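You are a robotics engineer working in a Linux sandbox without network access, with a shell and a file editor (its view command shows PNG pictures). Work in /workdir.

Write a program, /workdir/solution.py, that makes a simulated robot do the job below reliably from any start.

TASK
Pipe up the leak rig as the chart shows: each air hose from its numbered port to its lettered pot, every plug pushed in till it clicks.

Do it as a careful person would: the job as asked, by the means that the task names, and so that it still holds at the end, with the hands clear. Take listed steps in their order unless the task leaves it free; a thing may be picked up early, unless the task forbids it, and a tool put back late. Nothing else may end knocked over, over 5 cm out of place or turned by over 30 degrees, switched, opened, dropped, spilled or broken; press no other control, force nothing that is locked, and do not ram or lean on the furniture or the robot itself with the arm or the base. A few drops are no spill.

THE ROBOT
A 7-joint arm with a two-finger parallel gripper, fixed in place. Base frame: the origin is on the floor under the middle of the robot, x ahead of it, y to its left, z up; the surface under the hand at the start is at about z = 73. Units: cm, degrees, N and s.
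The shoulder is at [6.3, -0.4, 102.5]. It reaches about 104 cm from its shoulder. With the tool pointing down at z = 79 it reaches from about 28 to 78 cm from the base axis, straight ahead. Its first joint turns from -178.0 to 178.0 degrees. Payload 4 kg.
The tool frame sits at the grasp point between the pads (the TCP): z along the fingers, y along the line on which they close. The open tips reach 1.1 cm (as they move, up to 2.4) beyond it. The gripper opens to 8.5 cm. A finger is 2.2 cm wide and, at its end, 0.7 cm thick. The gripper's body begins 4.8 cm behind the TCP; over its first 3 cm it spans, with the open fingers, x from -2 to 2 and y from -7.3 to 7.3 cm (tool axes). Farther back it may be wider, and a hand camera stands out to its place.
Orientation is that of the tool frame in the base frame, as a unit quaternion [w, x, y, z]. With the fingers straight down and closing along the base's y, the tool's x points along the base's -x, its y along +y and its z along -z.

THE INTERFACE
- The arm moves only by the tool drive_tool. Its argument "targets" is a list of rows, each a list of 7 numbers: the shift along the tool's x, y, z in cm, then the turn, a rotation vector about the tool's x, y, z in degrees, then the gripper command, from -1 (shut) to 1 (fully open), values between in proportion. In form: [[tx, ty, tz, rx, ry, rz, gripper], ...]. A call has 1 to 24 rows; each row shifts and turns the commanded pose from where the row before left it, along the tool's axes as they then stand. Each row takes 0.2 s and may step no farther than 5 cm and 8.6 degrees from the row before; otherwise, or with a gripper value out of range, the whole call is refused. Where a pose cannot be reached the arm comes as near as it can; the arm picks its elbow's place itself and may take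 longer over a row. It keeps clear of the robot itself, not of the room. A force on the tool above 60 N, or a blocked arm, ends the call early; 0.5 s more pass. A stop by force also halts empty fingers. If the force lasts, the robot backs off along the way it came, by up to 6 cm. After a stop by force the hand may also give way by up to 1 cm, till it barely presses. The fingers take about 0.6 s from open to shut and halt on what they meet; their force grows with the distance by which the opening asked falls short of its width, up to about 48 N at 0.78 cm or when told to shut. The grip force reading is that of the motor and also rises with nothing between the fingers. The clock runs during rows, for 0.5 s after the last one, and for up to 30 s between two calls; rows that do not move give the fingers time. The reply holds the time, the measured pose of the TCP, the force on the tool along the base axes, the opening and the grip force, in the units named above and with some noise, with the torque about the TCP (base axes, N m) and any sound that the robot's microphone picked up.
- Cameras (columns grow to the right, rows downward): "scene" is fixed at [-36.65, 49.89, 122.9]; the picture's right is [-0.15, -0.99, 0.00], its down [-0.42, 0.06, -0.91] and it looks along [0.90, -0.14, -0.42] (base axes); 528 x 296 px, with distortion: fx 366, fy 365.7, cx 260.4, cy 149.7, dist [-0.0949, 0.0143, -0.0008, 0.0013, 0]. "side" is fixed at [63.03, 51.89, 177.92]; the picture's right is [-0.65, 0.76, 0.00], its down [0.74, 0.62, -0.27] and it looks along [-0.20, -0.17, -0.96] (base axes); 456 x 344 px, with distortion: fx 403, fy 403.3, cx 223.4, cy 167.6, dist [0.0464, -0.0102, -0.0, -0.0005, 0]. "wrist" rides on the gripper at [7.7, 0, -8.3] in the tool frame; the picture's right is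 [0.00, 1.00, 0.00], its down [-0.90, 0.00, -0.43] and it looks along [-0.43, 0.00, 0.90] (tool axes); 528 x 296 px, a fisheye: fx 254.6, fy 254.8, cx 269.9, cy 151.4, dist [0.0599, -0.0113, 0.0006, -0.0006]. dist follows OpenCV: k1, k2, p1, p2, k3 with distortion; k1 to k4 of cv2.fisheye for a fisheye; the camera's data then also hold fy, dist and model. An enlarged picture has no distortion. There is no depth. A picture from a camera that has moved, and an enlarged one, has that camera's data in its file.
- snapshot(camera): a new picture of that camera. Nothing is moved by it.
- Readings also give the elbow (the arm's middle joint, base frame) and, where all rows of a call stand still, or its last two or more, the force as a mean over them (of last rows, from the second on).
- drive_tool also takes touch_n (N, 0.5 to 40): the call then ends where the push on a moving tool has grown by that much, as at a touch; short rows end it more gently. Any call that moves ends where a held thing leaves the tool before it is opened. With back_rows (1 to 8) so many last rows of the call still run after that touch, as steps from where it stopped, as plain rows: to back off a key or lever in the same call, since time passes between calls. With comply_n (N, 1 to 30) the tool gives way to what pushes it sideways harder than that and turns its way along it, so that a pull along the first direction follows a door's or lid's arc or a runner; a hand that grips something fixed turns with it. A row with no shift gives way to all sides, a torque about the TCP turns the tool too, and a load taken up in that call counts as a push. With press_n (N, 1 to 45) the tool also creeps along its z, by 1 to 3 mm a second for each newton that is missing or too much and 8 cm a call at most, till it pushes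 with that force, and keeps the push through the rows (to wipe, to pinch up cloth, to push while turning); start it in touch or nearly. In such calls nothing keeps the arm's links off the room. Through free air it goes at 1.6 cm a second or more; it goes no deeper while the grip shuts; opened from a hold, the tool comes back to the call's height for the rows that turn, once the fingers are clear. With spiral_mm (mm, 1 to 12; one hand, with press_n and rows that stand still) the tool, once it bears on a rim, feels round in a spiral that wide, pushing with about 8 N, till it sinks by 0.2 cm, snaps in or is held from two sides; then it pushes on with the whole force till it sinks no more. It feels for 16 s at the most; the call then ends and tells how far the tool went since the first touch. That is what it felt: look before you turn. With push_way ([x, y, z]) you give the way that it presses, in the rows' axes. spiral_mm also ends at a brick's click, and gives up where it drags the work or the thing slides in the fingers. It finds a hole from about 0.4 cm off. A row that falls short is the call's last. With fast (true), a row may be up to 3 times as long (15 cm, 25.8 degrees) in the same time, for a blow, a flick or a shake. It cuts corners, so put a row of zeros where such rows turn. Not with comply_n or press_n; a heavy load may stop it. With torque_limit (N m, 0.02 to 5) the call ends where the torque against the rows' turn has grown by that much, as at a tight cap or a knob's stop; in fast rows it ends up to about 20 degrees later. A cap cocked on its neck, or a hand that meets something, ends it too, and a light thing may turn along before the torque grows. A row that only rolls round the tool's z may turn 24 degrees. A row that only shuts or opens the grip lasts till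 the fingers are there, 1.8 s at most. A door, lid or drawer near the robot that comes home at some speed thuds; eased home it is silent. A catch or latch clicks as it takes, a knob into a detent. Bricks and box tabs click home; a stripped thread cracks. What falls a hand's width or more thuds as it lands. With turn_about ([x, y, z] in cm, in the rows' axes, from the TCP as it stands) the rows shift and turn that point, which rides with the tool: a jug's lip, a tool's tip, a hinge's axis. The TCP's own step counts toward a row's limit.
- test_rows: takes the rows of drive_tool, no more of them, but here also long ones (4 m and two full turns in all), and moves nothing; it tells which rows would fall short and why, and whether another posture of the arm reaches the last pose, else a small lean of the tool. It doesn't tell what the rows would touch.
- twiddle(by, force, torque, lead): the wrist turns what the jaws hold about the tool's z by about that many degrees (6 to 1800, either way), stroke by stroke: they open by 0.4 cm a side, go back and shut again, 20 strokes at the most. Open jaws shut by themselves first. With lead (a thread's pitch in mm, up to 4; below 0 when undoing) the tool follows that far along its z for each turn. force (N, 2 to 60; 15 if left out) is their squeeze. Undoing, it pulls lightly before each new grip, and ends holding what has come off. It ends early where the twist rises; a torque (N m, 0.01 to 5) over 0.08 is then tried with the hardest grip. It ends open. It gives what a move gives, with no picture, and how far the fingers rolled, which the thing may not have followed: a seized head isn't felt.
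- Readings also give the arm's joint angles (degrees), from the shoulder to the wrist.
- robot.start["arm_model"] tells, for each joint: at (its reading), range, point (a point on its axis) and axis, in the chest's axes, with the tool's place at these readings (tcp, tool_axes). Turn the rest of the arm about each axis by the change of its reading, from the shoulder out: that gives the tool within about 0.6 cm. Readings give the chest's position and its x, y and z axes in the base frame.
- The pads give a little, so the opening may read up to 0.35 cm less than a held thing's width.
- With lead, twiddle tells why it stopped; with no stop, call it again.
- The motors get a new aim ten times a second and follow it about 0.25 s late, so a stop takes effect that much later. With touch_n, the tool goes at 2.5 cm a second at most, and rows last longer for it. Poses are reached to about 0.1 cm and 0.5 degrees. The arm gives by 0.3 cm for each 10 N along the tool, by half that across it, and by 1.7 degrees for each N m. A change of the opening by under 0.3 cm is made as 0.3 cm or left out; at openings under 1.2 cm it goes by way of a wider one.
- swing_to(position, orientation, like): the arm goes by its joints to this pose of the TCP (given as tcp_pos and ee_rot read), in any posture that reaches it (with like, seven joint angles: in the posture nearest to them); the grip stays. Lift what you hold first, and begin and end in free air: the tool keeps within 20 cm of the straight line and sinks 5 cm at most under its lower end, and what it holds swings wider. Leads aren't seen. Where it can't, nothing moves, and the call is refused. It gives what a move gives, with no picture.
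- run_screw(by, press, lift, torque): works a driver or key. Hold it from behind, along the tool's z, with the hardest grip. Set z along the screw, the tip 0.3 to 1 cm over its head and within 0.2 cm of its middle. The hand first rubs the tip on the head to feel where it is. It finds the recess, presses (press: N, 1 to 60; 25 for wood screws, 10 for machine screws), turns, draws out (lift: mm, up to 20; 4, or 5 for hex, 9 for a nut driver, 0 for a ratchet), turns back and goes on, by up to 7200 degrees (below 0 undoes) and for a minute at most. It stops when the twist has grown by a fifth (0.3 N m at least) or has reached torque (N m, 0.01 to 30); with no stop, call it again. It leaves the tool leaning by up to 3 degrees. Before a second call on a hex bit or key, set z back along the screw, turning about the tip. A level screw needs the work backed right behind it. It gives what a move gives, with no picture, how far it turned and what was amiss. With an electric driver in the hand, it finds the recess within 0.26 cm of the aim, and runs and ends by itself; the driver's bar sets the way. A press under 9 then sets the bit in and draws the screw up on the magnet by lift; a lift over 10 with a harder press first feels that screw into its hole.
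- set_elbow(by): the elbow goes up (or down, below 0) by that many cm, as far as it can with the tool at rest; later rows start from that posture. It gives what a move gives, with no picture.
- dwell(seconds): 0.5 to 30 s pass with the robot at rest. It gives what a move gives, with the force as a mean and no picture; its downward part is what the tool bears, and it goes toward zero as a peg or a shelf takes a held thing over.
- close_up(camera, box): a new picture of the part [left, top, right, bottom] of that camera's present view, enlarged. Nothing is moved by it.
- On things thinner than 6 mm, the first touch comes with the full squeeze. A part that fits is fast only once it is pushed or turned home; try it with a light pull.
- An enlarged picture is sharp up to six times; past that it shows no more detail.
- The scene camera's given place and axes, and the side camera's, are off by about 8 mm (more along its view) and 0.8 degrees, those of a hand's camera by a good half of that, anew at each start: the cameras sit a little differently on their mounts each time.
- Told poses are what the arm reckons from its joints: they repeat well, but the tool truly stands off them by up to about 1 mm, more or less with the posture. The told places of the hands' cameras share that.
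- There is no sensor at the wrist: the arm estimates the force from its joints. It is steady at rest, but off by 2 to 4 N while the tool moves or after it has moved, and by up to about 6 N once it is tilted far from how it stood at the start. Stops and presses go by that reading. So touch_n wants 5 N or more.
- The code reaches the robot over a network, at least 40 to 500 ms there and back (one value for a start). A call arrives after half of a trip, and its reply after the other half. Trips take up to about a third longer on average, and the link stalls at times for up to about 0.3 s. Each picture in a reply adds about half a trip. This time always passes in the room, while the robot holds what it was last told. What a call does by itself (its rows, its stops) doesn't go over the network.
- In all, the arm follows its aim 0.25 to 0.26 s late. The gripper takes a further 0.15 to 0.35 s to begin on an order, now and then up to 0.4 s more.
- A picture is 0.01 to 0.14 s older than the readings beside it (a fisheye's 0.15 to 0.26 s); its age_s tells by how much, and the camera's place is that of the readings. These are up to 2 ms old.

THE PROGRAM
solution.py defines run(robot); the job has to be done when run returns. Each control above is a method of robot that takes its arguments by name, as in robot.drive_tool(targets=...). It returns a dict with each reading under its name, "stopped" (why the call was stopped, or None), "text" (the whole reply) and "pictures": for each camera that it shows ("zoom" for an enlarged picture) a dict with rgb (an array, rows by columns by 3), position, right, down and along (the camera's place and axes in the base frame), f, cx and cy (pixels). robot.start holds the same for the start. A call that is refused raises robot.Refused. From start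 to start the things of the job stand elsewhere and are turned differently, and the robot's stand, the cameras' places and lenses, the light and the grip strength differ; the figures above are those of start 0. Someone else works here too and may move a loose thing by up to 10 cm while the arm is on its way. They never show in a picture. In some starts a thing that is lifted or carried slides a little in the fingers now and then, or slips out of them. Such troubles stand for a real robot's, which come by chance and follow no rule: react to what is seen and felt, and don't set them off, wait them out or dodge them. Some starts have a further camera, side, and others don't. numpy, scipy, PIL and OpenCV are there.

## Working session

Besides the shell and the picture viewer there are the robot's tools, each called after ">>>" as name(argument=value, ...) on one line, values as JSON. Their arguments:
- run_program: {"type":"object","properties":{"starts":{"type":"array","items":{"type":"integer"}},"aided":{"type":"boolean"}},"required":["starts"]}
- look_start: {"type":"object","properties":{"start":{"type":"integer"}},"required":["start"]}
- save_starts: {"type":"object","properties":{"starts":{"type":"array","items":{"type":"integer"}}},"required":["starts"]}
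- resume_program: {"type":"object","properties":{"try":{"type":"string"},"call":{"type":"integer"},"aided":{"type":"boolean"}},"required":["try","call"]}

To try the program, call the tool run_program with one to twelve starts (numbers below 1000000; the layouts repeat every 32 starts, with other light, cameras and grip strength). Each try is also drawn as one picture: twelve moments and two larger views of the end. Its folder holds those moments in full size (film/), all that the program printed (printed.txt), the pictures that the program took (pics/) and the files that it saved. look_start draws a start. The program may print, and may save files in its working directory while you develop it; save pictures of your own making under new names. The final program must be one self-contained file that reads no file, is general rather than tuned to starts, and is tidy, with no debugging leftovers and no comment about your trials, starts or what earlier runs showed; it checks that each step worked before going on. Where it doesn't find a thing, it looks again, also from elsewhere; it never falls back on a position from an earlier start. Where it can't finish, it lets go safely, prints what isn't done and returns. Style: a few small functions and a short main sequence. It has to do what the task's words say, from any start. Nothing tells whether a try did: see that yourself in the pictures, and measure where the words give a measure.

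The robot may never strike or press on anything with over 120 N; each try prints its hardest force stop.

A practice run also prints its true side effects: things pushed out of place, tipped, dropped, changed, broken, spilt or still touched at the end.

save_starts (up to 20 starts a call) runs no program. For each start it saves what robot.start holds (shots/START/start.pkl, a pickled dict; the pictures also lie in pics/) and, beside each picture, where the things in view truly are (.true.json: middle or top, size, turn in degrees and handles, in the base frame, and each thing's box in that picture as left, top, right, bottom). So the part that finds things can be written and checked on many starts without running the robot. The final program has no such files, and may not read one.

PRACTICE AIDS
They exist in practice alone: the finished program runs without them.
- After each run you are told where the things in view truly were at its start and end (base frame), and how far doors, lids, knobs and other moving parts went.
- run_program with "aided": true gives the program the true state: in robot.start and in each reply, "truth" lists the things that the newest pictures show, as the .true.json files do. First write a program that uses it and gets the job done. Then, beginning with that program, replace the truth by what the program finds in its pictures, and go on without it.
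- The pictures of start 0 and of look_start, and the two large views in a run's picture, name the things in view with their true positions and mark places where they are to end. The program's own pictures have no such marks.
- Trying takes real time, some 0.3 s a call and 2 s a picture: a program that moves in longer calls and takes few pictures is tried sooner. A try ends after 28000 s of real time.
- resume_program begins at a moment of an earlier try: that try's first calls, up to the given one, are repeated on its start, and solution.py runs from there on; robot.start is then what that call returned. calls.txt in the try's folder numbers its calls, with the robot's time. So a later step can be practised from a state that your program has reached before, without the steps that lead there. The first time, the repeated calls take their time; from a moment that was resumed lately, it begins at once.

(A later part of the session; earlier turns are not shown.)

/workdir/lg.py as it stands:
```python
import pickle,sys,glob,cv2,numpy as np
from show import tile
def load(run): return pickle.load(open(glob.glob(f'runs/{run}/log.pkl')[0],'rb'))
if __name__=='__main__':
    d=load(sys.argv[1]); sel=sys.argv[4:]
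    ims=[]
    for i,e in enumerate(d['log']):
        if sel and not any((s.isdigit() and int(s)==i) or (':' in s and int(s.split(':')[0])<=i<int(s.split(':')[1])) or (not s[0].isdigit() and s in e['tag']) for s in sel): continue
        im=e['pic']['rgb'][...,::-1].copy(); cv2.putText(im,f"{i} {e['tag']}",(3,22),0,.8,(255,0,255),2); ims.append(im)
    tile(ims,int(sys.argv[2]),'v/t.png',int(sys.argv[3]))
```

>>> run_program(starts=[3090,3101,3073,3075,3077,3081,3082,3086,3097,3099,3100,3085], aided=false)

```text
start 3090: the program ran to its end; ended at 1506 s after 910 calls; force stops 0; side effects: none; picture: runs/043_start3090/film.png
truly, at the start (base frame, cm): air hose middle [4.6, 58.6, 73.3]; hose plug middle [9.0, 50.0, 73.7], turned 54.0 degrees; hose plug middle [12.3, 52.8, 73.7], turned 67.0 degrees; air hose middle [51.5, 10.3, 73.3]; hose plug middle [44.6, 17.2, 73.7], turned -160.0 degrees; hose plug middle [48.4, 19.5, 73.7], turned 65.0 degrees; air hose middle [11.7, 65.8, 73.3]; hose plug middle [14.7, 56.6, 73.7], turned 67.0 degrees; hose plug middle [18.5, 58.9, 73.7], turned 119.0 degrees; air hose middle [63.9, 25.4, 73.3]; hose plug middle [57.1, 32.4, 73.7], turned 159.0 degrees; hose plug middle [60.9, 34.7, 73.7], turned 43.0 degrees; air hose middle [15.1, 72.6, 73.3]; hose plug middle [21.8, 65.6, 73.7], turned 92.0 degrees; hose plug middle [24.2, 69.3, 73.7], turned 145.0 degrees
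truly, at the end (base frame, cm): air hose middle [28.4, 44.6, 82.9]; hose plug middle [19.8, 45.3, 78.1], turned -160.0 degrees; hose plug middle [33.2, 50.2, 80.1], turned -141.0 degrees; air hose middle [32.7, 40.5, 81.2]; hose plug middle [41.7, 41.7, 80.1], turned -31.0 degrees; hose plug middle [24.1, 41.0, 78.1], turned -139.0 degrees; air hose middle [29.5, 43.7, 82.0]; hose plug middle [29.0, 54.4, 80.1], turned -162.0 degrees; hose plug middle [28.3, 36.8, 78.1], turned -8.0 degrees; air hose middle [40.3, 31.6, 84.2]; hose plug middle [45.9, 37.5, 80.1], turned -71.0 degrees; hose plug middle [32.5, 32.5, 78.1], turned -76.0 degrees; air hose middle [38.2, 36.9, 85.3]; hose plug middle [36.8, 28.3, 78.1], turned 108.0 degrees; hose plug middle [37.5, 46.0, 80.1], turned -122.0 degrees; hose chart middle [44.2, 72.1, 86.3], turned -36.0 degrees
all ten plugs are home @ 910
seated D25C1BA3E4 goes 13 real 1837

start 3101: the program ran to its end; ended at 2134 s after 1096 calls; force stops 0; side effects: none; picture: runs/043_start3101/film.png
truly, at the start (base frame, cm): air hose middle [16.9, 60.8, 73.3]; hose plug middle [23.8, 54.0, 73.7], turned 73.0 degrees; hose plug middle [26.1, 57.8, 73.7], turned 85.0 degrees; air hose middle [64.5, 10.7, 73.3]; hose plug middle [59.1, 18.8, 73.7], turned -176.0 degrees; hose plug middle [63.2, 20.3, 73.7], turned 49.0 degrees; air hose middle [27.0, 66.7, 73.3]; hose plug middle [33.2, 59.3, 73.7], turned 89.0 degrees; hose plug middle [35.9, 62.8, 73.7], turned 141.0 degrees; air hose middle [77.7, 24.7, 73.3]; hose plug middle [68.6, 28.0, 73.7], turned -175.0 degrees; hose plug middle [71.0, 31.7, 73.7], turned 69.0 degrees; air hose middle [35.4, 75.3, 73.3]; hose plug middle [40.4, 67.0, 73.7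], turned 80.0 degrees; hose plug middle [43.6, 70.1, 73.7], turned 133.0 degrees; cell cover middle [87.0, -4.9, 74.9], turned -45.0 degrees
truly, at the end (base frame, cm): air hose middle [46.2, 47.8, 82.9]; hose plug middle [37.5, 48.8, 78.1], turned -160.0 degrees; hose plug middle [50.9, 53.8, 80.1], turned -116.0 degrees; air hose middle [50.7, 42.5, 81.1]; hose plug middle [59.3, 45.2, 80.1], turned -32.0 degrees; hose plug middle [41.7, 44.6, 78.1], turned -107.0 degrees; air hose middle [46.2, 50.0, 83.7]; hose plug middle [46.7, 58.0, 80.1], turned -149.0 degrees; hose plug middle [46.0, 40.3, 78.1], turned -89.0 degrees; air hose middle [57.4, 37.8, 85.8]; hose plug middle [63.6, 41.0, 80.1], turned 31.0 degrees; hose plug middle [50.2, 36.1, 78.1], turned 48.0 degrees; air hose middle [54.1, 41.3, 80.7]; hose plug middle [54.4, 31.8, 78.1], turned 174.0 degrees; hose plug middle [55.2, 49.5, 80.1], turned -160.0 degrees; hose chart middle [63.5, 71.9, 86.3], turned -40.0 degrees
all ten plugs are home @ 1096
seated D25C1BA3E4 goes 15 real 2422

start 3073: the program ran to its end; ended at 2291 s after 1418 calls; force stops 0; side effects: none; picture: runs/043_start3073/film.png
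truly, at the start (base frame, cm): air hose middle [16.0, 46.5, 73.3]; hose plug middle [21.7, 38.6, 73.7], turned 63.0 degrees; hose plug middle [24.6, 42.0, 73.7], turned 75.0 degrees; air hose middle [54.9, 0.8, 73.3]; hose plug middle [48.0, 7.6, 73.7], turned -159.0 degrees; hose plug middle [51.7, 10.0, 73.7], turned 66.0 degrees; air hose middle [19.8, 54.2, 73.3]; hose plug middle [25.8, 46.6, 73.7], turned 87.0 degrees; hose plug middle [28.5, 50.1, 73.7], turned 140.0 degrees; air hose middle [74.2, 15.3, 73.3]; hose plug middle [64.6, 16.8, 73.7], turned -164.0 degrees; hose plug middle [66.2, 20.8, 73.7], turned 80.0 degrees; air hose middle [27.2, 59.9, 73.3]; hose plug middle [32.3, 51.7, 73.7], turned 80.0 degrees; hose plug middle [35.4, 54.8, 73.7], turned 133.0 degrees; hose chart middle [53.0, 55.9, 86.3], turned -49.0 degrees
truly, at the end (base frame, cm): air hose middle [38.8, 32.6, 83.4]; hose plug middle [43.8, 39.6, 80.1], turned 94.0 degrees; hose plug middle [30.4, 34.7, 78.1], turned 179.0 degrees; air hose middle [43.4, 30.1, 81.4]; hose plug middle [52.3, 31.1, 80.1], turned 13.0 degrees; hose plug middle [34.7, 30.4, 78.1], turned -104.0 degrees; air hose middle [37.0, 35.4, 81.8]; hose plug middle [39.6, 43.8, 80.1], turned -30.0 degrees; hose plug middle [38.9, 26.2, 78.1], turned 14.0 degrees; air hose middle [48.0, 28.0, 85.7]; hose plug middle [56.6, 26.9, 80.1], turned 120.0 degrees; hose plug middle [43.1, 21.9, 78.1], turned 84.0 degrees; air hose middle [50.0, 26.3, 83.1]; hose plug middle [48.1, 35.3, 80.1], turned 104.0 degrees; hose plug middle [47.4, 17.7, 78.1], turned 159.0 degrees; hose chart middle [53.0, 55.9, 86.3], turned -49.0 degrees
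black hose, socket 5: the plug did not click @ 433
black hose, socket C: the plug is no longer where it was seen @ 662
black hose, socket C: the hose caught on something @ 744
green hose, socket 3: the fingers closed to 0.0 cm instead of 1.5 @ 1138
all ten plugs are home @ 1418
seated D25C1BA3E4 goes 20 real 2771

start 3075: the program ran to its end; ended at 2391 s after 1175 calls; force stops 0; side effects: none; picture: runs/043_start3075/film.png
truly, at the start (base frame, cm): air hose middle [21.9, 54.7, 73.3]; hose plug middle [23.9, 45.0, 73.7], turned 59.0 degrees; hose plug middle [26.3, 46.8, 73.7], turned 22.0 degrees; air hose middle [65.1, 5.3, 73.3]; hose plug middle [58.7, 12.6, 73.7], turned -164.0 degrees; hose plug middle [62.6, 14.7, 73.7], turned 61.0 degrees; air hose middle [31.7, 60.7, 73.8]; hose plug middle [34.2, 51.9, 73.7], turned 8.0 degrees; hose plug middle [37.5, 53.6, 73.9], turned 17.0 degrees; air hose middle [80.2, 17.2, 73.3]; hose plug middle [72.2, 22.7, 73.7], turned 170.0 degrees; hose plug middle [75.5, 25.7, 73.7], turned 55.0 degrees; air hose middle [31.8, 65.2, 73.3]; hose plug middle [37.0, 57.0, 73.7], turned 161.0 degrees; hose plug middle [40.1, 60.1, 73.7], turned 131.0 degrees
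truly, at the end (base frame, cm): air hose middle [46.2, 39.9, 83.4]; hose plug middle [50.9, 46.7, 80.1], turned 113.0 degrees; hose plug middle [37.5, 41.7, 78.1], turned -171.0 degrees; air hose middle [49.8, 34.8, 81.0]; hose plug middle [59.4, 38.2, 80.1], turned -51.0 degrees; hose plug middle [41.7, 37.5, 78.1], turned -157.0 degrees; air hose middle [46.6, 41.7, 83.0]; hose plug middle [46.0, 33.3, 78.2], turned 29.0 degrees; hose plug middle [46.7, 50.9, 80.1], turned 146.0 degrees; air hose middle [55.1, 31.1, 83.4]; hose plug middle [63.6, 34.0, 80.1], turned -41.0 degrees; hose plug middle [50.2, 29.0, 78.1], turned 26.0 degrees; air hose middle [53.5, 33.7, 85.4]; hose plug middle [54.4, 24.8, 78.1], turned 151.0 degrees; hose plug middle [55.2, 42.4, 80.1], turned -91.0 degrees; hose chart middle [60.3, 61.5, 86.3], turned -46.0 degrees
black hose, socket 5: a swing was stopped: the held thing left the tool; the commanded pose is now the measured one @ 257
green hose, socket 3: the plug did not click @ 820
green hose, socket 3: the plug did not click @ 872
all ten plugs are home @ 1175
seated D25C1BA3E4 goes 15 real 2971

start 3077: the program ran to its end; ended at 1621 s after 1010 calls; force stops 0; side effects: none; picture: runs/043_start3077/film.png
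truly, at the start (base frame, cm): air hose middle [15.6, 64.5, 73.3]; hose plug middle [17.1, 54.9, 73.7], turned 36.0 degrees; hose plug middle [21.2, 56.5, 73.7], turned 49.0 degrees; air hose middle [61.4, 17.7, 73.3]; hose plug middle [52.7, 22.1, 73.7], turned -142.0 degrees; hose plug middle [55.5, 25.5, 73.7], turned 83.0 degrees; air hose middle [23.4, 66.8, 73.3]; hose plug middle [27.1, 57.8, 73.7], turned 71.0 degrees; hose plug middle [30.7, 60.3, 73.7], turned 123.0 degrees; air hose middle [67.6, 24.5, 73.3]; hose plug middle [60.2, 30.9, 73.7], turned 164.0 degrees; hose plug middle [63.8, 33.5, 73.7], turned 48.0 degrees; air hose middle [28.2, 75.6, 73.3]; hose plug middle [33.2, 67.3, 73.7], turned 80.0 degrees; hose plug middle [36.3, 70.4, 73.7], turned 132.0 degrees
truly, at the end (base frame, cm): air hose middle [38.8, 47.1, 82.7]; hose plug middle [30.4, 48.8, 78.1], turned -171.0 degrees; hose plug middle [43.9, 53.7, 80.1], turned -111.0 degrees; air hose middle [42.9, 43.6, 81.2]; hose plug middle [52.3, 45.2, 80.1], turned -32.0 degrees; hose plug middle [34.7, 44.5, 78.1], turned 169.0 degrees; air hose middle [37.8, 49.5, 83.1]; hose plug middle [39.6, 58.0, 80.1], turned -161.0 degrees; hose plug middle [38.9, 40.3, 78.1], turned -34.0 degrees; air hose middle [48.7, 42.8, 83.7]; hose plug middle [56.6, 41.0, 80.1], turned 82.0 degrees; hose plug middle [43.1, 36.0, 78.1], turned 18.0 degrees; air hose middle [46.0, 40.7, 83.2]; hose plug middle [47.4, 31.8, 78.1], turned 115.0 degrees; hose plug middle [48.1, 49.5, 80.1], turned -128.0 degrees; hose chart middle [59.0, 73.3, 86.3], turned -34.0 degrees
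red hose, socket B: the fingers closed to 0.0 cm instead of 1.5 @ 631
all ten plugs are home @ 1010
seated D25C1BA3E4 goes 13 real 1970

start 3081: the program ran to its end; ended at 2155 s after 1206 calls; force stops 0; side effects: none; picture: runs/043_start3081/film.png
truly, at the start (base frame, cm): air hose middle [15.7, 57.3, 73.3]; hose plug middle [24.0, 52.3, 73.7], turned -111.0 degrees; hose plug middle [25.3, 56.4, 73.7], turned -111.0 degrees; air hose middle [66.9, 20.1, 73.3]; hose plug middle [57.1, 20.5, 73.7], turned -118.0 degrees; hose plug middle [58.3, 24.7, 73.7], turned 104.0 degrees; air hose middle [26.6, 75.8, 73.5]; hose plug middle [26.2, 66.2, 73.7], turned -171.0 degrees; hose plug middle [29.4, 66.6, 73.7], turned -172.0 degrees; air hose middle [71.5, 26.5, 73.3]; hose plug middle [62.6, 30.2, 73.7], turned -170.0 degrees; hose plug middle [65.1, 33.8, 73.7], turned 67.0 degrees; air hose middle [27.5, 78.9, 73.5]; hose plug middle [35.2, 73.1, 73.7], turned 62.0 degrees; hose plug middle [36.6, 76.1, 73.7], turned 61.0 degrees
truly, at the end (base frame, cm): air hose middle [43.3, 55.7, 82.7]; hose plug middle [34.0, 52.3, 78.1], turned -54.0 degrees; hose plug middle [47.3, 57.3, 80.1], turned -12.0 degrees; air hose middle [47.0, 45.7, 81.3]; hose plug middle [55.8, 48.8, 80.1], turned -22.0 degrees; hose plug middle [38.2, 48.1, 78.1], turned -126.0 degrees; air hose middle [43.0, 52.1, 81.2]; hose plug middle [43.1, 61.5, 80.1], turned 21.0 degrees; hose plug middle [42.4, 43.8, 78.1], turned 10.0 degrees; air hose middle [51.6, 45.7, 84.5]; hose plug middle [60.1, 44.6, 80.2], turned 81.0 degrees; hose plug middle [46.7, 39.6, 78.1], turned -45.0 degrees; air hose middle [50.4, 44.3, 83.5]; hose plug middle [50.9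, 35.4, 78.1], turned 152.0 degrees; hose plug middle [51.6, 53.0, 80.1], turned -90.0 degrees; hose chart middle [58.2, 78.5, 86.3], turned -54.0 degrees
red hose, socket B: the plug has shifted in the fingers @ 670
all ten plugs are home @ 1205
seated D25C1BA3E4 goes 16 real 3057

start 3082: the program ran to its end; ended at 1542 s after 810 calls; force stops 0; side effects: none; picture: runs/043_start3082/film.png
truly, at the start (base frame, cm): air hose middle [6.6, 57.8, 73.7]; hose plug middle [12.6, 50.4, 73.7], turned 52.0 degrees; hose plug middle [14.7, 52.8, 73.7], turned 47.0 degrees; air hose middle [51.2, 11.5, 73.3]; hose plug middle [45.0, 19.1, 73.7], turned -166.0 degrees; hose plug middle [49.0, 21.0, 73.7], turned 59.0 degrees; air hose middle [8.2, 63.8, 73.5]; hose plug middle [16.6, 59.8, 73.8], turned 63.0 degrees; hose plug middle [18.2, 63.4, 73.7], turned 79.0 degrees; air hose middle [66.3, 27.0, 73.3]; hose plug middle [57.8, 31.5, 73.7], turned 177.0 degrees; hose plug middle [60.6, 34.9, 73.7], turned 61.0 degrees; air hose middle [15.2, 71.2, 73.3]; hose plug middle [23.2, 65.8, 73.7], turned 105.0 degrees; hose plug middle [24.8, 69.9, 73.7], turned 158.0 degrees
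truly, at the end (base frame, cm): air hose middle [32.0, 47.8, 83.3]; hose plug middle [23.3, 48.8, 78.1], turned -142.0 degrees; hose plug middle [36.8, 53.7, 80.1], turned -116.0 degrees; air hose middle [37.0, 44.1, 83.8]; hose plug middle [27.6, 44.5, 78.1], turned 17.0 degrees; hose plug middle [45.2, 45.2, 80.1], turned -37.0 degrees; air hose middle [30.2, 49.7, 85.1]; hose plug middle [31.8, 40.3, 78.1], turned -103.0 degrees; hose plug middle [32.5, 58.0, 80.1], turned -106.0 degrees; air hose middle [40.6, 42.0, 84.6]; hose plug middle [49.5, 41.0, 80.1], turned 138.0 degrees; hose plug middle [36.1, 36.1, 78.1], turned 13.0 degrees; air hose middle [38.9, 41.0, 84.5]; hose plug middle [40.3, 31.8, 78.1], turned 171.0 degrees; hose plug middle [41.0, 49.5, 80.1], turned -84.0 degrees; hose chart middle [44.5, 76.0, 86.3], turned -51.0 degrees
all ten plugs are home @ 810
seated D25C1BA3E4 goes 10 real 1850

start 3086: the program ran to its end; ended at 1981 s after 1045 calls; force stops 0; side effects: none; picture: runs/043_start3086/film.png
truly, at the start (base frame, cm): air hose middle [14.1, 67.8, 73.3]; hose plug middle [20.4, 60.4, 73.7], turned 68.0 degrees; hose plug middle [23.0, 64.0, 73.7], turned 82.0 degrees; air hose middle [67.0, 24.8, 73.5]; hose plug middle [57.8, 27.1, 73.7], turned 65.0 degrees; hose plug middle [58.5, 28.8, 73.7], turned 75.0 degrees; air hose middle [23.8, 67.7, 73.3]; hose plug middle [28.8, 59.2, 73.7], turned 62.0 degrees; hose plug middle [31.7, 62.4, 73.7], turned 146.0 degrees; air hose middle [72.4, 25.5, 73.4]; hose plug middle [67.7, 33.9, 73.7], turned -165.0 degrees; hose plug middle [72.2, 35.4, 73.7], turned -168.0 degrees; air hose middle [26.6, 77.1, 73.3]; hose plug middle [31.6, 68.8, 73.7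], turned 79.0 degrees; hose plug middle [34.8, 71.9, 73.7], turned 132.0 degrees
truly, at the end (base frame, cm): air hose middle [42.7, 51.1, 82.3]; hose plug middle [33.9, 52.3, 78.1], turned -170.0 degrees; hose plug middle [47.4, 57.3, 80.1], turned -107.0 degrees; air hose middle [45.6, 45.8, 80.6]; hose plug middle [38.2, 48.1, 78.1], turned 101.0 degrees; hose plug middle [55.8, 48.8, 80.1], turned -177.0 degrees; air hose middle [42.5, 52.5, 82.3]; hose plug middle [43.1, 61.5, 80.1], turned -161.0 degrees; hose plug middle [42.5, 43.9, 78.4], turned -10.0 degrees; air hose middle [52.5, 44.8, 84.7]; hose plug middle [46.7, 39.6, 78.1], turned 154.0 degrees; hose plug middle [60.1, 44.6, 80.1], turned 119.0 degrees; air hose middle [52.0, 43.2, 85.5]; hose plug middle [50.9, 35.4, 78.1], turned 9.0 degrees; hose plug middle [51.6, 53.0, 80.1], turned -62.0 degrees; hose chart middle [61.2, 78.5, 86.3], turned -61.0 degrees
yellow hose, socket D: the fingers met something before they were round the plug @ 92
yellow hose, socket D: the fingers met something before they were round the plug @ 116
all ten plugs are home @ 1045
seated D25C1BA3E4 goes 14 real 2423

start 3097: the program ran to its end; ended at 2064 s after 1089 calls; force stops 0; side effects: none; picture: runs/043_start3097/film.png
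truly, at the start (base frame, cm): air hose middle [10.7, 52.1, 73.3]; hose plug middle [16.5, 44.3, 73.7], turned 64.0 degrees; hose plug middle [19.3, 47.7, 73.7], turned 76.0 degrees; air hose middle [61.7, 6.6, 73.3]; hose plug middle [52.7, 10.3, 73.7], turned -137.0 degrees; hose plug middle [55.2, 13.9, 73.7], turned 88.0 degrees; air hose middle [18.4, 61.8, 73.3]; hose plug middle [24.7, 54.5, 73.7], turned 89.0 degrees; hose plug middle [27.3, 58.0, 73.7], turned 142.0 degrees; air hose middle [76.4, 23.8, 73.3]; hose plug middle [67.0, 26.3, 73.7], turned -170.0 degrees; hose plug middle [69.1, 30.2, 73.7], turned 74.0 degrees; air hose middle [24.3, 68.9, 73.3]; hose plug middle [30.2, 61.3, 73.7], turned 86.0 degrees; hose plug middle [33.0, 64.7, 73.7], turned 139.0 degrees
truly, at the end (base frame, cm): air hose middle [38.3, 40.8, 84.0]; hose plug middle [30.4, 41.7, 78.1], turned 49.0 degrees; hose plug middle [43.8, 46.7, 80.1], turned 173.0 degrees; air hose middle [43.2, 35.4, 81.3]; hose plug middle [52.3, 38.2, 80.1], turned -60.0 degrees; hose plug middle [34.7, 37.5, 78.1], turned -174.0 degrees; air hose middle [38.5, 42.0, 82.2]; hose plug middle [39.6, 50.9, 80.1], turned -162.0 degrees; hose plug middle [38.9, 33.2, 78.1], turned -25.0 degrees; air hose middle [48.8, 35.9, 83.9]; hose plug middle [56.6, 34.0, 80.1], turned 73.0 degrees; hose plug middle [43.2, 29.1, 78.1], turned -13.0 degrees; air hose middle [49.0, 33.5, 85.9]; hose plug middle [47.4, 24.8, 78.1], turned 121.0 degrees; hose plug middle [48.1, 42.4, 80.1], turned -85.0 degrees; hose chart middle [47.7, 68.4, 86.3], turned -46.0 degrees
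black hose, socket C: the fingers closed to 0.0 cm instead of 0.44 @ 360
black hose, socket C: the black plug can't be reached @ 379
black hose, socket C: the fingers closed to 0.0 cm instead of 0.44 @ 399
black hose, socket C: the black plug can't be reached @ 417
black hose, socket C: the black plug can't be reached @ 435
black hose, socket C: the fingers closed to 0.0 cm instead of 0.44 @ 493
all ten plugs are home @ 1089
seated D25C1BA3E4 goes 19 real 2291

start 3099: the program ran to its end; ended at 2537 s after 1325 calls; force stops 0; side effects: none; picture: runs/043_start3099/film.png
truly, at the start (base frame, cm): air hose middle [6.5, 61.6, 73.3]; hose plug middle [13.3, 54.6, 73.7], turned 72.0 degrees; hose plug middle [15.7, 58.4, 73.7], turned 84.0 degrees; air hose middle [59.6, 24.0, 73.3]; hose plug middle [49.9, 25.9, 73.7], turned -124.0 degrees; hose plug middle [51.8, 29.9, 73.7], turned 175.0 degrees; air hose middle [15.5, 66.2, 73.3]; hose plug middle [24.1, 61.7, 73.7], turned 111.0 degrees; hose plug middle [25.2, 65.9, 73.7], turned 164.0 degrees; air hose middle [67.4, 24.0, 73.5]; hose plug middle [59.5, 29.2, 73.8], turned -123.0 degrees; hose plug middle [62.2, 32.3, 73.7], turned -139.0 degrees; air hose middle [23.6, 77.4, 73.3]; hose plug middle [28.2, 68.9, 73.7], turned 77.0 degrees; hose plug middle [31.5, 71.8, 73.7], turned 130.0 degrees
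truly, at the end (base frame, cm): air hose middle [34.9, 52.2, 84.7]; hose plug middle [26.9, 52.3, 78.1], turned -149.0 degrees; hose plug middle [40.3, 57.3, 80.1], turned -127.0 degrees; air hose middle [39.5, 47.7, 82.7]; hose plug middle [48.8, 48.8, 80.1], turned -45.0 degrees; hose plug middle [31.1, 48.1, 78.2], turned -137.0 degrees; air hose middle [31.5, 52.4, 83.3]; hose plug middle [36.0, 61.5, 80.2], turned -27.0 degrees; hose plug middle [35.4, 43.9, 78.1], turned 42.0 degrees; air hose middle [49.3, 42.2, 83.2]; hose plug middle [53.0, 44.6, 80.1], turned 28.0 degrees; hose plug middle [39.6, 39.6, 78.1], turned -61.0 degrees; air hose middle [41.8, 44.3, 83.5]; hose plug middle [43.8, 35.4, 78.1], turned 87.0 degrees; hose plug middle [44.5, 53.0, 80.1], turned -34.0 degrees; hose chart middle [53.3, 72.9, 86.3], turned -50.0 degrees
green hose, socket 3: the plug did not click @ 813
green hose, socket 3: the hose caught on something @ 880
green hose, socket 3: the hose caught on something @ 930
green hose, socket 3: the green plug can't be reached @ 1050
all ten plugs are home @ 1325
seated D25C1BA3E4 goes 16 real 3092

start 3100: the program ran to its end; ended at 1801 s after 1125 calls; force stops 0; side effects: none; picture: runs/043_start3100/film.png
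truly, at the start (base frame, cm): air hose middle [16.9, 62.2, 73.5]; hose plug middle [19.3, 52.7, 73.7], turned -155.0 degrees; hose plug middle [22.2, 54.3, 73.7], turned -159.0 degrees; air hose middle [59.3, 14.9, 73.3]; hose plug middle [50.3, 18.7, 73.7], turned -138.0 degrees; hose plug middle [52.9, 22.2, 73.7], turned 87.0 degrees; air hose middle [18.7, 68.9, 73.6]; hose plug middle [24.7, 62.0, 73.7], turned 57.0 degrees; hose plug middle [27.7, 64.3, 73.7], turned 53.0 degrees; air hose middle [76.5, 31.4, 73.3]; hose plug middle [66.8, 31.1, 73.7], turned -153.0 degrees; hose plug middle [67.6, 35.4, 73.7], turned 91.0 degrees; air hose middle [24.3, 75.6, 73.3]; hose plug middle [29.6, 67.5, 73.7], turned 81.0 degrees; hose plug middle [32.7, 70.6, 73.7], turned 134.0 degrees
truly, at the end (base frame, cm): air hose middle [39.0, 47.2, 84.0]; hose plug middle [30.4, 48.8, 78.1], turned -169.0 degrees; hose plug middle [43.8, 53.7, 80.1], turned -108.0 degrees; air hose middle [43.6, 42.5, 81.0]; hose plug middle [52.3, 45.3, 80.1], turned -35.0 degrees; hose plug middle [34.7, 44.6, 78.1], turned -128.0 degrees; air hose middle [37.0, 48.2, 83.3]; hose plug middle [38.9, 40.3, 78.1], turned -174.0 degrees; hose plug middle [39.6, 58.0, 80.1], turned -136.0 degrees; air hose middle [48.7, 41.9, 85.3]; hose plug middle [43.1, 36.1, 78.1], turned 130.0 degrees; hose plug middle [56.6, 41.0, 80.1], turned 65.0 degrees; air hose middle [46.1, 40.9, 80.8]; hose plug middle [47.4, 31.8, 78.1], turned -118.0 degrees; hose plug middle [48.1, 49.5, 80.1], turned -136.0 degrees; hose chart middle [56.7, 69.1, 86.3], turned -39.0 degrees
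green hose, socket A: the fingers met something before they were round the plug @ 694
all ten plugs are home @ 1125
seated D25C1BA3E4 goes 15 real 2302

start 3085: the program ran to its end; ended at 1552 s after 923 calls; force stops 0; side effects: none; picture: runs/043_start3085/film.png
truly, at the start (base frame, cm): air hose middle [9.8, 48.8, 73.3]; hose plug middle [15.3, 40.7, 73.7], turned 62.0 degrees; hose plug middle [18.3, 44.0, 73.7], turned 74.0 degrees; air hose middle [50.6, 2.8, 73.3]; hose plug middle [44.7, 10.6, 73.7], turned -172.0 degrees; hose plug middle [48.8, 12.4, 73.7], turned 49.0 degrees; air hose middle [16.6, 55.2, 73.3]; hose plug middle [21.7, 47.0, 73.7], turned 80.0 degrees; hose plug middle [24.8, 50.1, 73.7], turned 133.0 degrees; air hose middle [64.2, 13.4, 73.3]; hose plug middle [55.0, 16.5, 73.7], turned -174.0 degrees; hose plug middle [57.3, 20.2, 73.7], turned 71.0 degrees; air hose middle [22.9, 67.8, 73.3]; hose plug middle [27.1, 59.1, 73.7], turned 74.0 degrees; hose plug middle [30.5, 61.8, 73.7], turned 126.0 degrees
truly, at the end (base frame, cm): air hose middle [35.4, 37.3, 83.2]; hose plug middle [26.9, 38.2, 78.1], turned -170.0 degrees; hose plug middle [40.3, 43.1, 80.1], turned -153.0 degrees; air hose middle [39.7, 33.1, 81.1]; hose plug middle [48.8, 34.6, 80.1], turned -41.0 degrees; hose plug middle [31.1, 33.9, 78.1], turned -138.0 degrees; air hose middle [31.1, 38.7, 82.5]; hose plug middle [36.1, 47.4, 80.1], turned -30.0 degrees; hose plug middle [35.3, 29.7, 78.1], turned -13.0 degrees; air hose middle [43.8, 27.2, 82.1]; hose plug middle [53.0, 30.4, 80.1], turned 144.0 degrees; hose plug middle [39.6, 25.5, 78.1], turned -19.0 degrees; air hose middle [42.0, 30.6, 83.8]; hose plug middle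 [43.8, 21.2, 78.1], turned 170.0 degrees; hose plug middle [44.5, 38.9, 80.1], turned -70.0 degrees; hose chart middle [52.8, 62.3, 86.3], turned -44.0 degrees
all ten plugs are home @ 915
seated D25C1BA3E4 goes 12 real 1903
```

```bash
cd /workdir && ls runs | tail -14 && grep -n -e '^== state' -e '^green' -e 'heard' -e ' home' -e TROUBLE -e '!!' runs/043_start3086/dbg.txt | cut -c1-200
```

```text
041_start2061
042_start2061
043_start3073
043_start3075
043_start3077
043_start3081
043_start3082
043_start3085
043_start3086
043_start3090
043_start3097
043_start3099
043_start3100
043_start3101
2:== state 0 call 71 t=164 real=146
6:   !! drive_tool stopped in row 2: the force on the tool changed by as much as was asked; the commanded pose now lies on the row's line, as far along as the tool got @ 92
8:TROUBLE yellow hose, socket D: the fingers met something before they were round the plug
9:== state 1 call 97 t=234 real=207
13:   !! drive_tool stopped in row 2: the force on the tool changed by as much as was asked; the commanded pose now lies on the row's line, as far along as the tool got @ 116
15:TROUBLE yellow hose, socket D: the fingers met something before they were round the plug
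16:== state 2 call 121 t=288 real=261
22:== state 3 call 164 t=376 real=397
71:   heard snap @ 247
79:== state 4 call 254 t=527 real=589
124:   heard snap @ 328
132:  home D [ 0.04 -0.05 -0.03] [ 0.01  0.02 -1.  ] 0.92
133:  home 2 [ 0.02  0.03 -0.09] [-0. -0. -1.] 0.98
134:== state 5 call 350 t=698 real=776
143:== state 6 call 398 t=791 real=904
175:   heard snap @ 464
180:== state 7 call 470 t=924 real=1069
212:   heard snap @ 533
219:  home D [ 0.01 -0.01 -0.06] [ 0.02  0.03 -1.  ] 0.95
220:  home 2 [-0.01  0.   -0.1 ] [-0.   -0.02 -1.  ] 0.99
221:  home 5 [ 0.09 -0.    0.03] [ 0.07 -0.02 -1.  ] 0.63
222:  home C [ 0.02 -0.02  0.04] [ 0.    0.01 -1.  ] 0.71
223:== state 8 call 552 t=1079 real=1231
249:   heard snap @ 616
257:== state 9 call 623 t=1208 real=1396
285:   heard snap @ 678
295:  home D [ 0.01 -0.   -0.04] [ 0.03  0.03 -1.  ] 0.95
296:  home 2 [-0.02  0.01 -0.1 ] [-0. -0. -1.] 0.99
297:  home 5 [ 0.06 -0.01  0.04] [ 0.06 -0.02 -1.  ] 0.62
298:  home C [ 0.01 -0.03  0.1 ] [ 0.    0.01 -1.  ] 0.68
299:  home 1 [ 0.02 -0.04  0.02] [-0.   -0.02 -1.  ] 0.85
300:  home B [-0.01 -0.03  0.13] [-0.02  0.03 -1.  ] 0.77
301:== state 10 call 699 t=1339 real=1542
302:green A [(array([-20.84,   5.9 ,   0.71]), array([ 1.  ,  0.07, -0.01]), 0.97), (array([-20.58,   1.41,   0.7 ]), array([ 1.  ,  0.01, -0.01]), 0.97)] (66, 3.4, -0.0, array([ 0.4, -0.9]), 1.0, 5.0
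326:   heard snap @ 759
338:== state 11 call 769 t=1467 real=1701
339:green 3 [(array([-16.78,  10.97,   1.12]), array([-0.91,  0.07, -0.41]), 0.94)] (66, 3.4, -0.0, array([-0., -1.]), 1.0, 4.7, array([63., 74., -0., 29.,  0., 78., 68.]))
382:   !! drive_tool stopped in row 3: the arm was blocked; the commanded pose is now the measured one @ 836
399:   heard snap @ 855
404:  home D [-0.06 -0.02 -0.06] [ 0.04  0.03 -1.  ] 0.95
405:  home 2 [-0.02  0.   -0.18] [ 0.01  0.02 -1.  ] 0.9
406:  home 5 [ 0.03 -0.01  0.03] [ 0.05 -0.03 -1.  ] 0.82
407:  home C [ 0.01 -0.03  0.07] [ 0.01  0.   -1.  ] 0.72
408:  home 1 [ 0.   -0.04  0.01] [-0.01 -0.02 -1.  ] 0.84
409:  home B [-0.02 -0.02  0.11] [-0.01  0.04 -1.  ] 0.79
410:  home A [-0.04  0.02  0.07] [-0.04  0.04 -1.  ] 0.3
411:  home 3 [-0.09  0.1   0.34] [ 0.04 -0.04 -1.  ] 0.21
412:  home 3 [-0.11  0.08  0.23] [ 0.03 -0.05 -1.  ] 0.51
413:== state 12 call 888 t=1698 real=2088
446:   heard snap @ 955
451:== state 13 call 960 t=1824 real=2249
478:   heard snap @ 1014
486:  home D [ 0.01 -0.04 -0.05] [ 0.01  0.03 -1.  ] 0.7
487:  home 2 [ 0.01  0.05 -0.15] [-0.    0.04 -1.  ] 0.88
488:  home 5 [ 0.06 -0.02 -0.02] [ 0.03 -0.01 -1.  ] 0.82
489:  home C [0.07 0.03 0.05] [ 0.02  0.02 -1.  ] 0.63
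490:  home 1 [ 0.03 -0.01  0.05] [-0.01 -0.02 -1.  ] 0.81
491:  home B [0.04 0.01 0.1 ] [-0.01  0.04 -1.  ] 0.77
492:  home A [0.01 0.06 0.11] [-0.05  0.06 -1.  ] 0.24
493:  home 3 [-0.01  0.12  0.31] [ 0.05 -0.04 -1.  ] 0.19
494:  home E [0.03 0.   0.09] [ 0.03  0.01 -1.  ] 0.07
495:  home 4 [ 0.07 -0.02  0.  ] [ 0.04 -0.06 -1.  ] 0.0
496:  home 4 [-0.05 -0.04 -0.05] [ 0.03 -0.02 -1.  ] 0.44
497:TROUBLE all ten plugs are home
```

```bash
cd /workdir && cat pushes.py; cat snaps.py; cat allpics.py; cat mkres.py
```

```text
import sys,re,glob
for f in sorted(glob.glob(f'runs/{sys.argv[1]}*/dbg.txt')):
    print(f); out=''; last=None
    for l in open(f):
        m=re.match(r'    (-?[\d.]+) \[ *(\S+) +(\S+) +(\S+) *\] (\S*)',l)
        if m:
            if l!=last: out+=(' |' if m[2]==m[3]==m[4]=='0.' else f' {m[1][:4].lstrip("0")}/{float(m[4]):.0f}'+('*' if m[5] and not m[5][0].isdigit() else ''))
            last=l
        elif l.startswith("   circle"): out+=" O"
        elif l.startswith('   rock') and l.split()[1]!='0': out+=' R'+l.split()[1]
        elif re.match(r'(red|blue|green|black|yellow) \w ',l):
            if '/' in out: print(out)
            out=' '.join(l.split()[:2])
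    print(out)
import sys,re,glob
for f in sorted(sum([glob.glob(f'runs/{p}*/dbg.txt') for p in sys.argv[1:]],[])):
    out=[]
    for t in open(f).read().split('== state')[1:]:
        h=re.search(r'^(red|blue|green|black|yellow) (\w) ',t,re.M)
        R=re.findall(r'^    (-?[\d.]+) \[ *(\S+) +(\S+) +(\S+) *\] (\S*) (\S+)',t,re.M)
        if not R: continue
        s=[r for r in R if 'snap' in r[4]]
        out.append(f"{h[2]}:{float(s[0][3]):.0f}{'s' if float(s[0][5])<1.2 else ''}" if s else f"{h[2]}:{'S!' if 'heard snap' in t else '--'}")
    print(f.split('/')[1][-4:],*out)
from dev import *
d=load(sys.argv[1]); lo,hi=map(int,sys.argv[2:4]); ims=[]; H=int(sys.argv[4]) if len(sys.argv)>4 else 250
for e in d['log']:
    n=int(e['tag'].split('@')[1])
    if lo<=n<=hi:
        im=e['pic']['rgb']; im=cv2.resize(np.ascontiguousarray(im[...,::-1]),(int(im.shape[1]*H/im.shape[0]),H),interpolation=cv2.INTER_AREA); cv2.putText(im,e['tag'],(2,14),0,.5,(255,0,255),2); ims.append(im)
W=1560; rows=[[]]
for im in ims:
    if sum(i.shape[1] for i in rows[-1])+im.shape[1]>W: rows.append([])
    rows[-1].append(im)
cv2.imwrite('v/j.png',np.vstack([np.pad(np.hstack(r),((0,0),(0,W-sum(i.shape[1] for i in r)),(0,0))) for r in rows]))
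# python3 mkres.py RUN STATE  -> src/t_res.py ; prints the call to resume from
import sys,pickle,base64,zlib,numpy as np
from lg import load
d=load(sys.argv[1]); s=dict(d['states'][int(sys.argv[2])]); st={k:v for k,v in d['start'].items() if k!='truth'}
st['pictures']={k:dict(v,rgb=v['rgb'].shape) for k,v in st['pictures'].items()}
s.update(start=st,routes=d['routes'])
open('src/t_res.py','w').write('RESUME = pickle.loads(zlib.decompress(base64.b64decode(%r)))\n'%base64.b64encode(zlib.compress(pickle.dumps(s))))
print('call',s['call'],s['args'])
```

```bash
cd /workdir && sed -n 338,403p runs/043_start3086/dbg.txt | cut -c1-220; python3 snaps.py 031 032 043; python3 allpics.py 043_start3086 769 890 300
```

```text
== state 11 call 769 t=1467 real=1701
green 3 [(array([-16.78,  10.97,   1.12]), array([-0.91,  0.07, -0.41]), 0.94)] (66, 3.4, -0.0, array([-0., -1.]), 1.0, 4.7, array([63., 74., -0., 29.,  0., 78., 68.]))
  fetch None drag None
  look [ 0.02 -0.07 -0.02] [-0. -0.  0.] 1.0 []
  short [-0.    0.04 -0.1 ] [ 0.1  0.3 -0.3]
  look [ 0.   -0.01  0.02] [ 0.    0.   -0.01] 0.98 []
  look [-0.    0.17  0.04] [-0. -0.  0.] 0.88 []
  lean [ 0.7  -0.71  0.  ] far end [-12.    13.     6.05] [  20.   54.    0.  117. -106.   63.  -10.] 1.8
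  carry miss 0.2 room 1.4 mast 0.0 jump 13.0
  look [-0.33 -0.02  0.17] [ 0.01 -0.01 -0.02] 0.13 []
    -0.16 [0. 0. 0.]  1.47
    0.03 [ 0.1 -0.8 -0.4]  1.47
    0.23 [-0.4 -1.4 -0.8]  1.47
    0.32 [-0.6  1.4  1.5]  1.47
    0.4 [-1.8 -0.1  4.3]  1.47
    0.4 [-1.8 -0.1  4.3]  1.47
    0.47 [-0.3  0.6  8.3]  1.47
    0.69 [-0.7 -2.4 10.2]  1.47
    0.72 [-0.  -1.5 11.1]  1.47
    0.73 [ 0.7 -0.2 12.8]  1.47
   rock 0
    0.74 [-0.   0.7 11.9]  1.47
    0.77 [ 0.7 -0.2 15.5]  1.47
    0.84 [-1.  -0.4 18.4]  1.47
    0.84 [-1.  -0.4 18.4]  1.47
    0.9 [-1.  -1.2 23.2]  1.47
    0.99 [-1.8 -1.6 27.4]  1.47
    1.12 [-1.3 -1.  28.2]  1.47
    1.21 [-0.4 -1.8 31.3]  1.47
   circle
    1.24 [ 0.2 -2.6 31.1]  1.47
   circle
    1.26 [-0.8 -0.5 29. ]  1.47
    1.28 [-0.3  0.3 32.9]  1.47
   circle
    1.4 [-0.8 -0.5 31.6]  1.47
    1.4 [-1.  -2.2 36.5]  1.47
   circle
    1.42 [-1.  -2.7 36.6]  1.47
    1.43 [-0.  -2.2 40.8]  1.47
    1.44 [-0.4 -1.8 42.7]  1.47
    1.44 [ 0.7 -2.8 42.9]  1.47
    1.46 [ 1.5 -2.6 43.6]  1.47
    1.47 [ 0.5 -3.2 43.9]  1.47
   !! drive_tool stopped in row 3: the arm was blocked; the commanded pose is now the measured one @ 836
    0.39 [0. 0. 0.]  1.03
    0.58 [0.1 0.7 0.4]  1.03
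    0.73 [-0.8  1.9 -0.7]  1.03
    0.87 [-0.8  0.3  0.2]  1.03
    0.89 [-1.  -0.3  2.8]  1.03
    0.9 [-1.  -0.2  4.3]  1.03
    0.85 [-0.8  0.   6.5]  0.81
    0.85 [-1.7 -1.1 10.2]  0.81
    0.85 [-2.2 -2.2 13.4]  0.81
    0.85 [-0.3 -1.2 17. ]  0.81
    0.85 [-0.8 -2.4 21.9]  0.76
    0.88 [-0.1 -2.  26.8]  0.76
    0.88 [-0.5 -1.7 31. ]  0.76
   circle
    0.93 [-1.1 -0.7 32.6]  0.76
   circle
   heard snap @ 855
    0.95 [-0.8 -1.  31.3] snap 0.76
    0.96 [-1.8 -2.  35.8] snap 0.76
    0.96 [-1.8 -2.  35.8] snap 0.76
    0.96 [-1.8 -2.  35.8] snap 0.76
1008 D:19 2:27 5:23 C:20 1:24 B:23 A:20 3:16 E:21 4:32
1009 D:19 2:30 5:33 C:28 1:23 B:31 A:19 3:39 E:19 4:24
1011 D:32 2:-- 2:30 5:20 C:24 1:31 B:23 A:20 3:18 E:28 4:23
1012 D:33 5:26 C:18 1:25 B:37 A:22 3:19 E:18 4:24 2:22
1013 D:29 2:28 5:28 C:31 1:26 B:23 A:19 3:36 E:26 4:19
1015 D:25 2:23 5:26 C:24 1:16 B:21 A:22 3:26 E:31 4:17
1016 D:33 2:23 5:23 C:31 1:20 B:22 A:22 3:24 E:25 4:27
1017 D:24 2:32 5:22 C:19 1:16 B:22 A:19 3:17 E:20 4:32
1019 D:27 2:30 1:23 B:29 A:23 3:36 E:22 4:23
1020 D:24 2:32 5:30 C:25 1:22 B:24 A:23 3:18 E:15 4:30
1022 D:34 2:28 5:26 C:18 1:32 B:38s A:21 3:20 E:-- E:17s 4:24
1023 D:27 2:20 5:19 C:23 1:17 B:25 A:21 3:30 E:20 4:23
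2048 D:28 2:24 5:34 C:18 1:28 B:33 A:19 3:27 E:30 4:29
2050 D:24 2:-- 2:-- 2:-- 5:27 C:27 1:28 B:19 A:17 3:35 E:26 4:18 2:26
2052 D:27 2:38s 5:28 C:39 1:28 B:29 A:22 3:30 E:27 4:21
2054 D:32 2:25 5:27 C:24 1:18 B:22 A:30 3:22 E:15 4:22
2055 D:23 2:23s 5:23 C:23 1:32 B:21 A:22 3:36 E:36 4:19
2056 D:33 2:-- 2:24 5:29 C:24 1:30 B:31 A:-- A:39s 3:26 E:27 4:16
2059 D:29 2:33 5:32 C:32 1:27 B:19 A:35s 3:40 E:30s 4:33
2060 D:29 2:21 5:37 C:28 1:30 B:33 A:27 3:30 E:20 4:23
2061 D:24 2:-- 2:-- 2:25 5:27 1:21 B:17 A:24 3:20 E:29 4:23
2063 D:32 2:17 5:20 C:34s 1:21 B:16 A:16 3:26 E:-- E:-- E:-- E:24 4:22
2070 D:32 2:22 5:22 C:21 1:19 B:32 A:26 3:24 E:30 4:26
2074 D:18 2:21 5:33 C:31 1:28 B:33 A:33 3:32s E:22 4:19
3073 D:20 2:29 5:-- 5:21 C:23 1:26 B:28 A:23 3:23 E:28 4:18
3075 D:27 2:19 5:21 C:27 1:27 B:21 A:24 3:-- 3:-- 3:35s E:26 4:24
3077 D:28 2:26 5:26 C:28 1:22 B:27 A:28 3:18 E:25 4:28
3081 D:29 2:24 5:18 C:22 1:24 B:-- B:32 A:25 3:32 E:30 4:24
3082 D:24 2:25 5:17 C:28 1:21 B:25 A:24 3:24 E:26 4:24
3085 D:24 2:15 5:22 C:30 1:19 B:19 A:27 3:24 E:23 4:27
3086 D:28 2:24 5:29 C:28 1:26 B:21 A:17 3:31s E:32 4:27
3090 D:24 2:26 5:32 C:21 1:16 B:24 A:16 3:20 E:24 4:22
3097 D:22 2:27 5:23 C:16 1:17 B:24 A:22 3:24 E:21 4:26
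3099 D:20 2:22 5:25 C:30 1:15 B:23 A:26 3:-- 3:23 E:27 4:22
3100 D:22 2:23 5:18 C:27 1:27 B:22 A:17 3:26 E:23 4:23
3101 D:25 2:29 5:26 C:27 1:24 B:26 A:19 3:21 E:27 4:40
```

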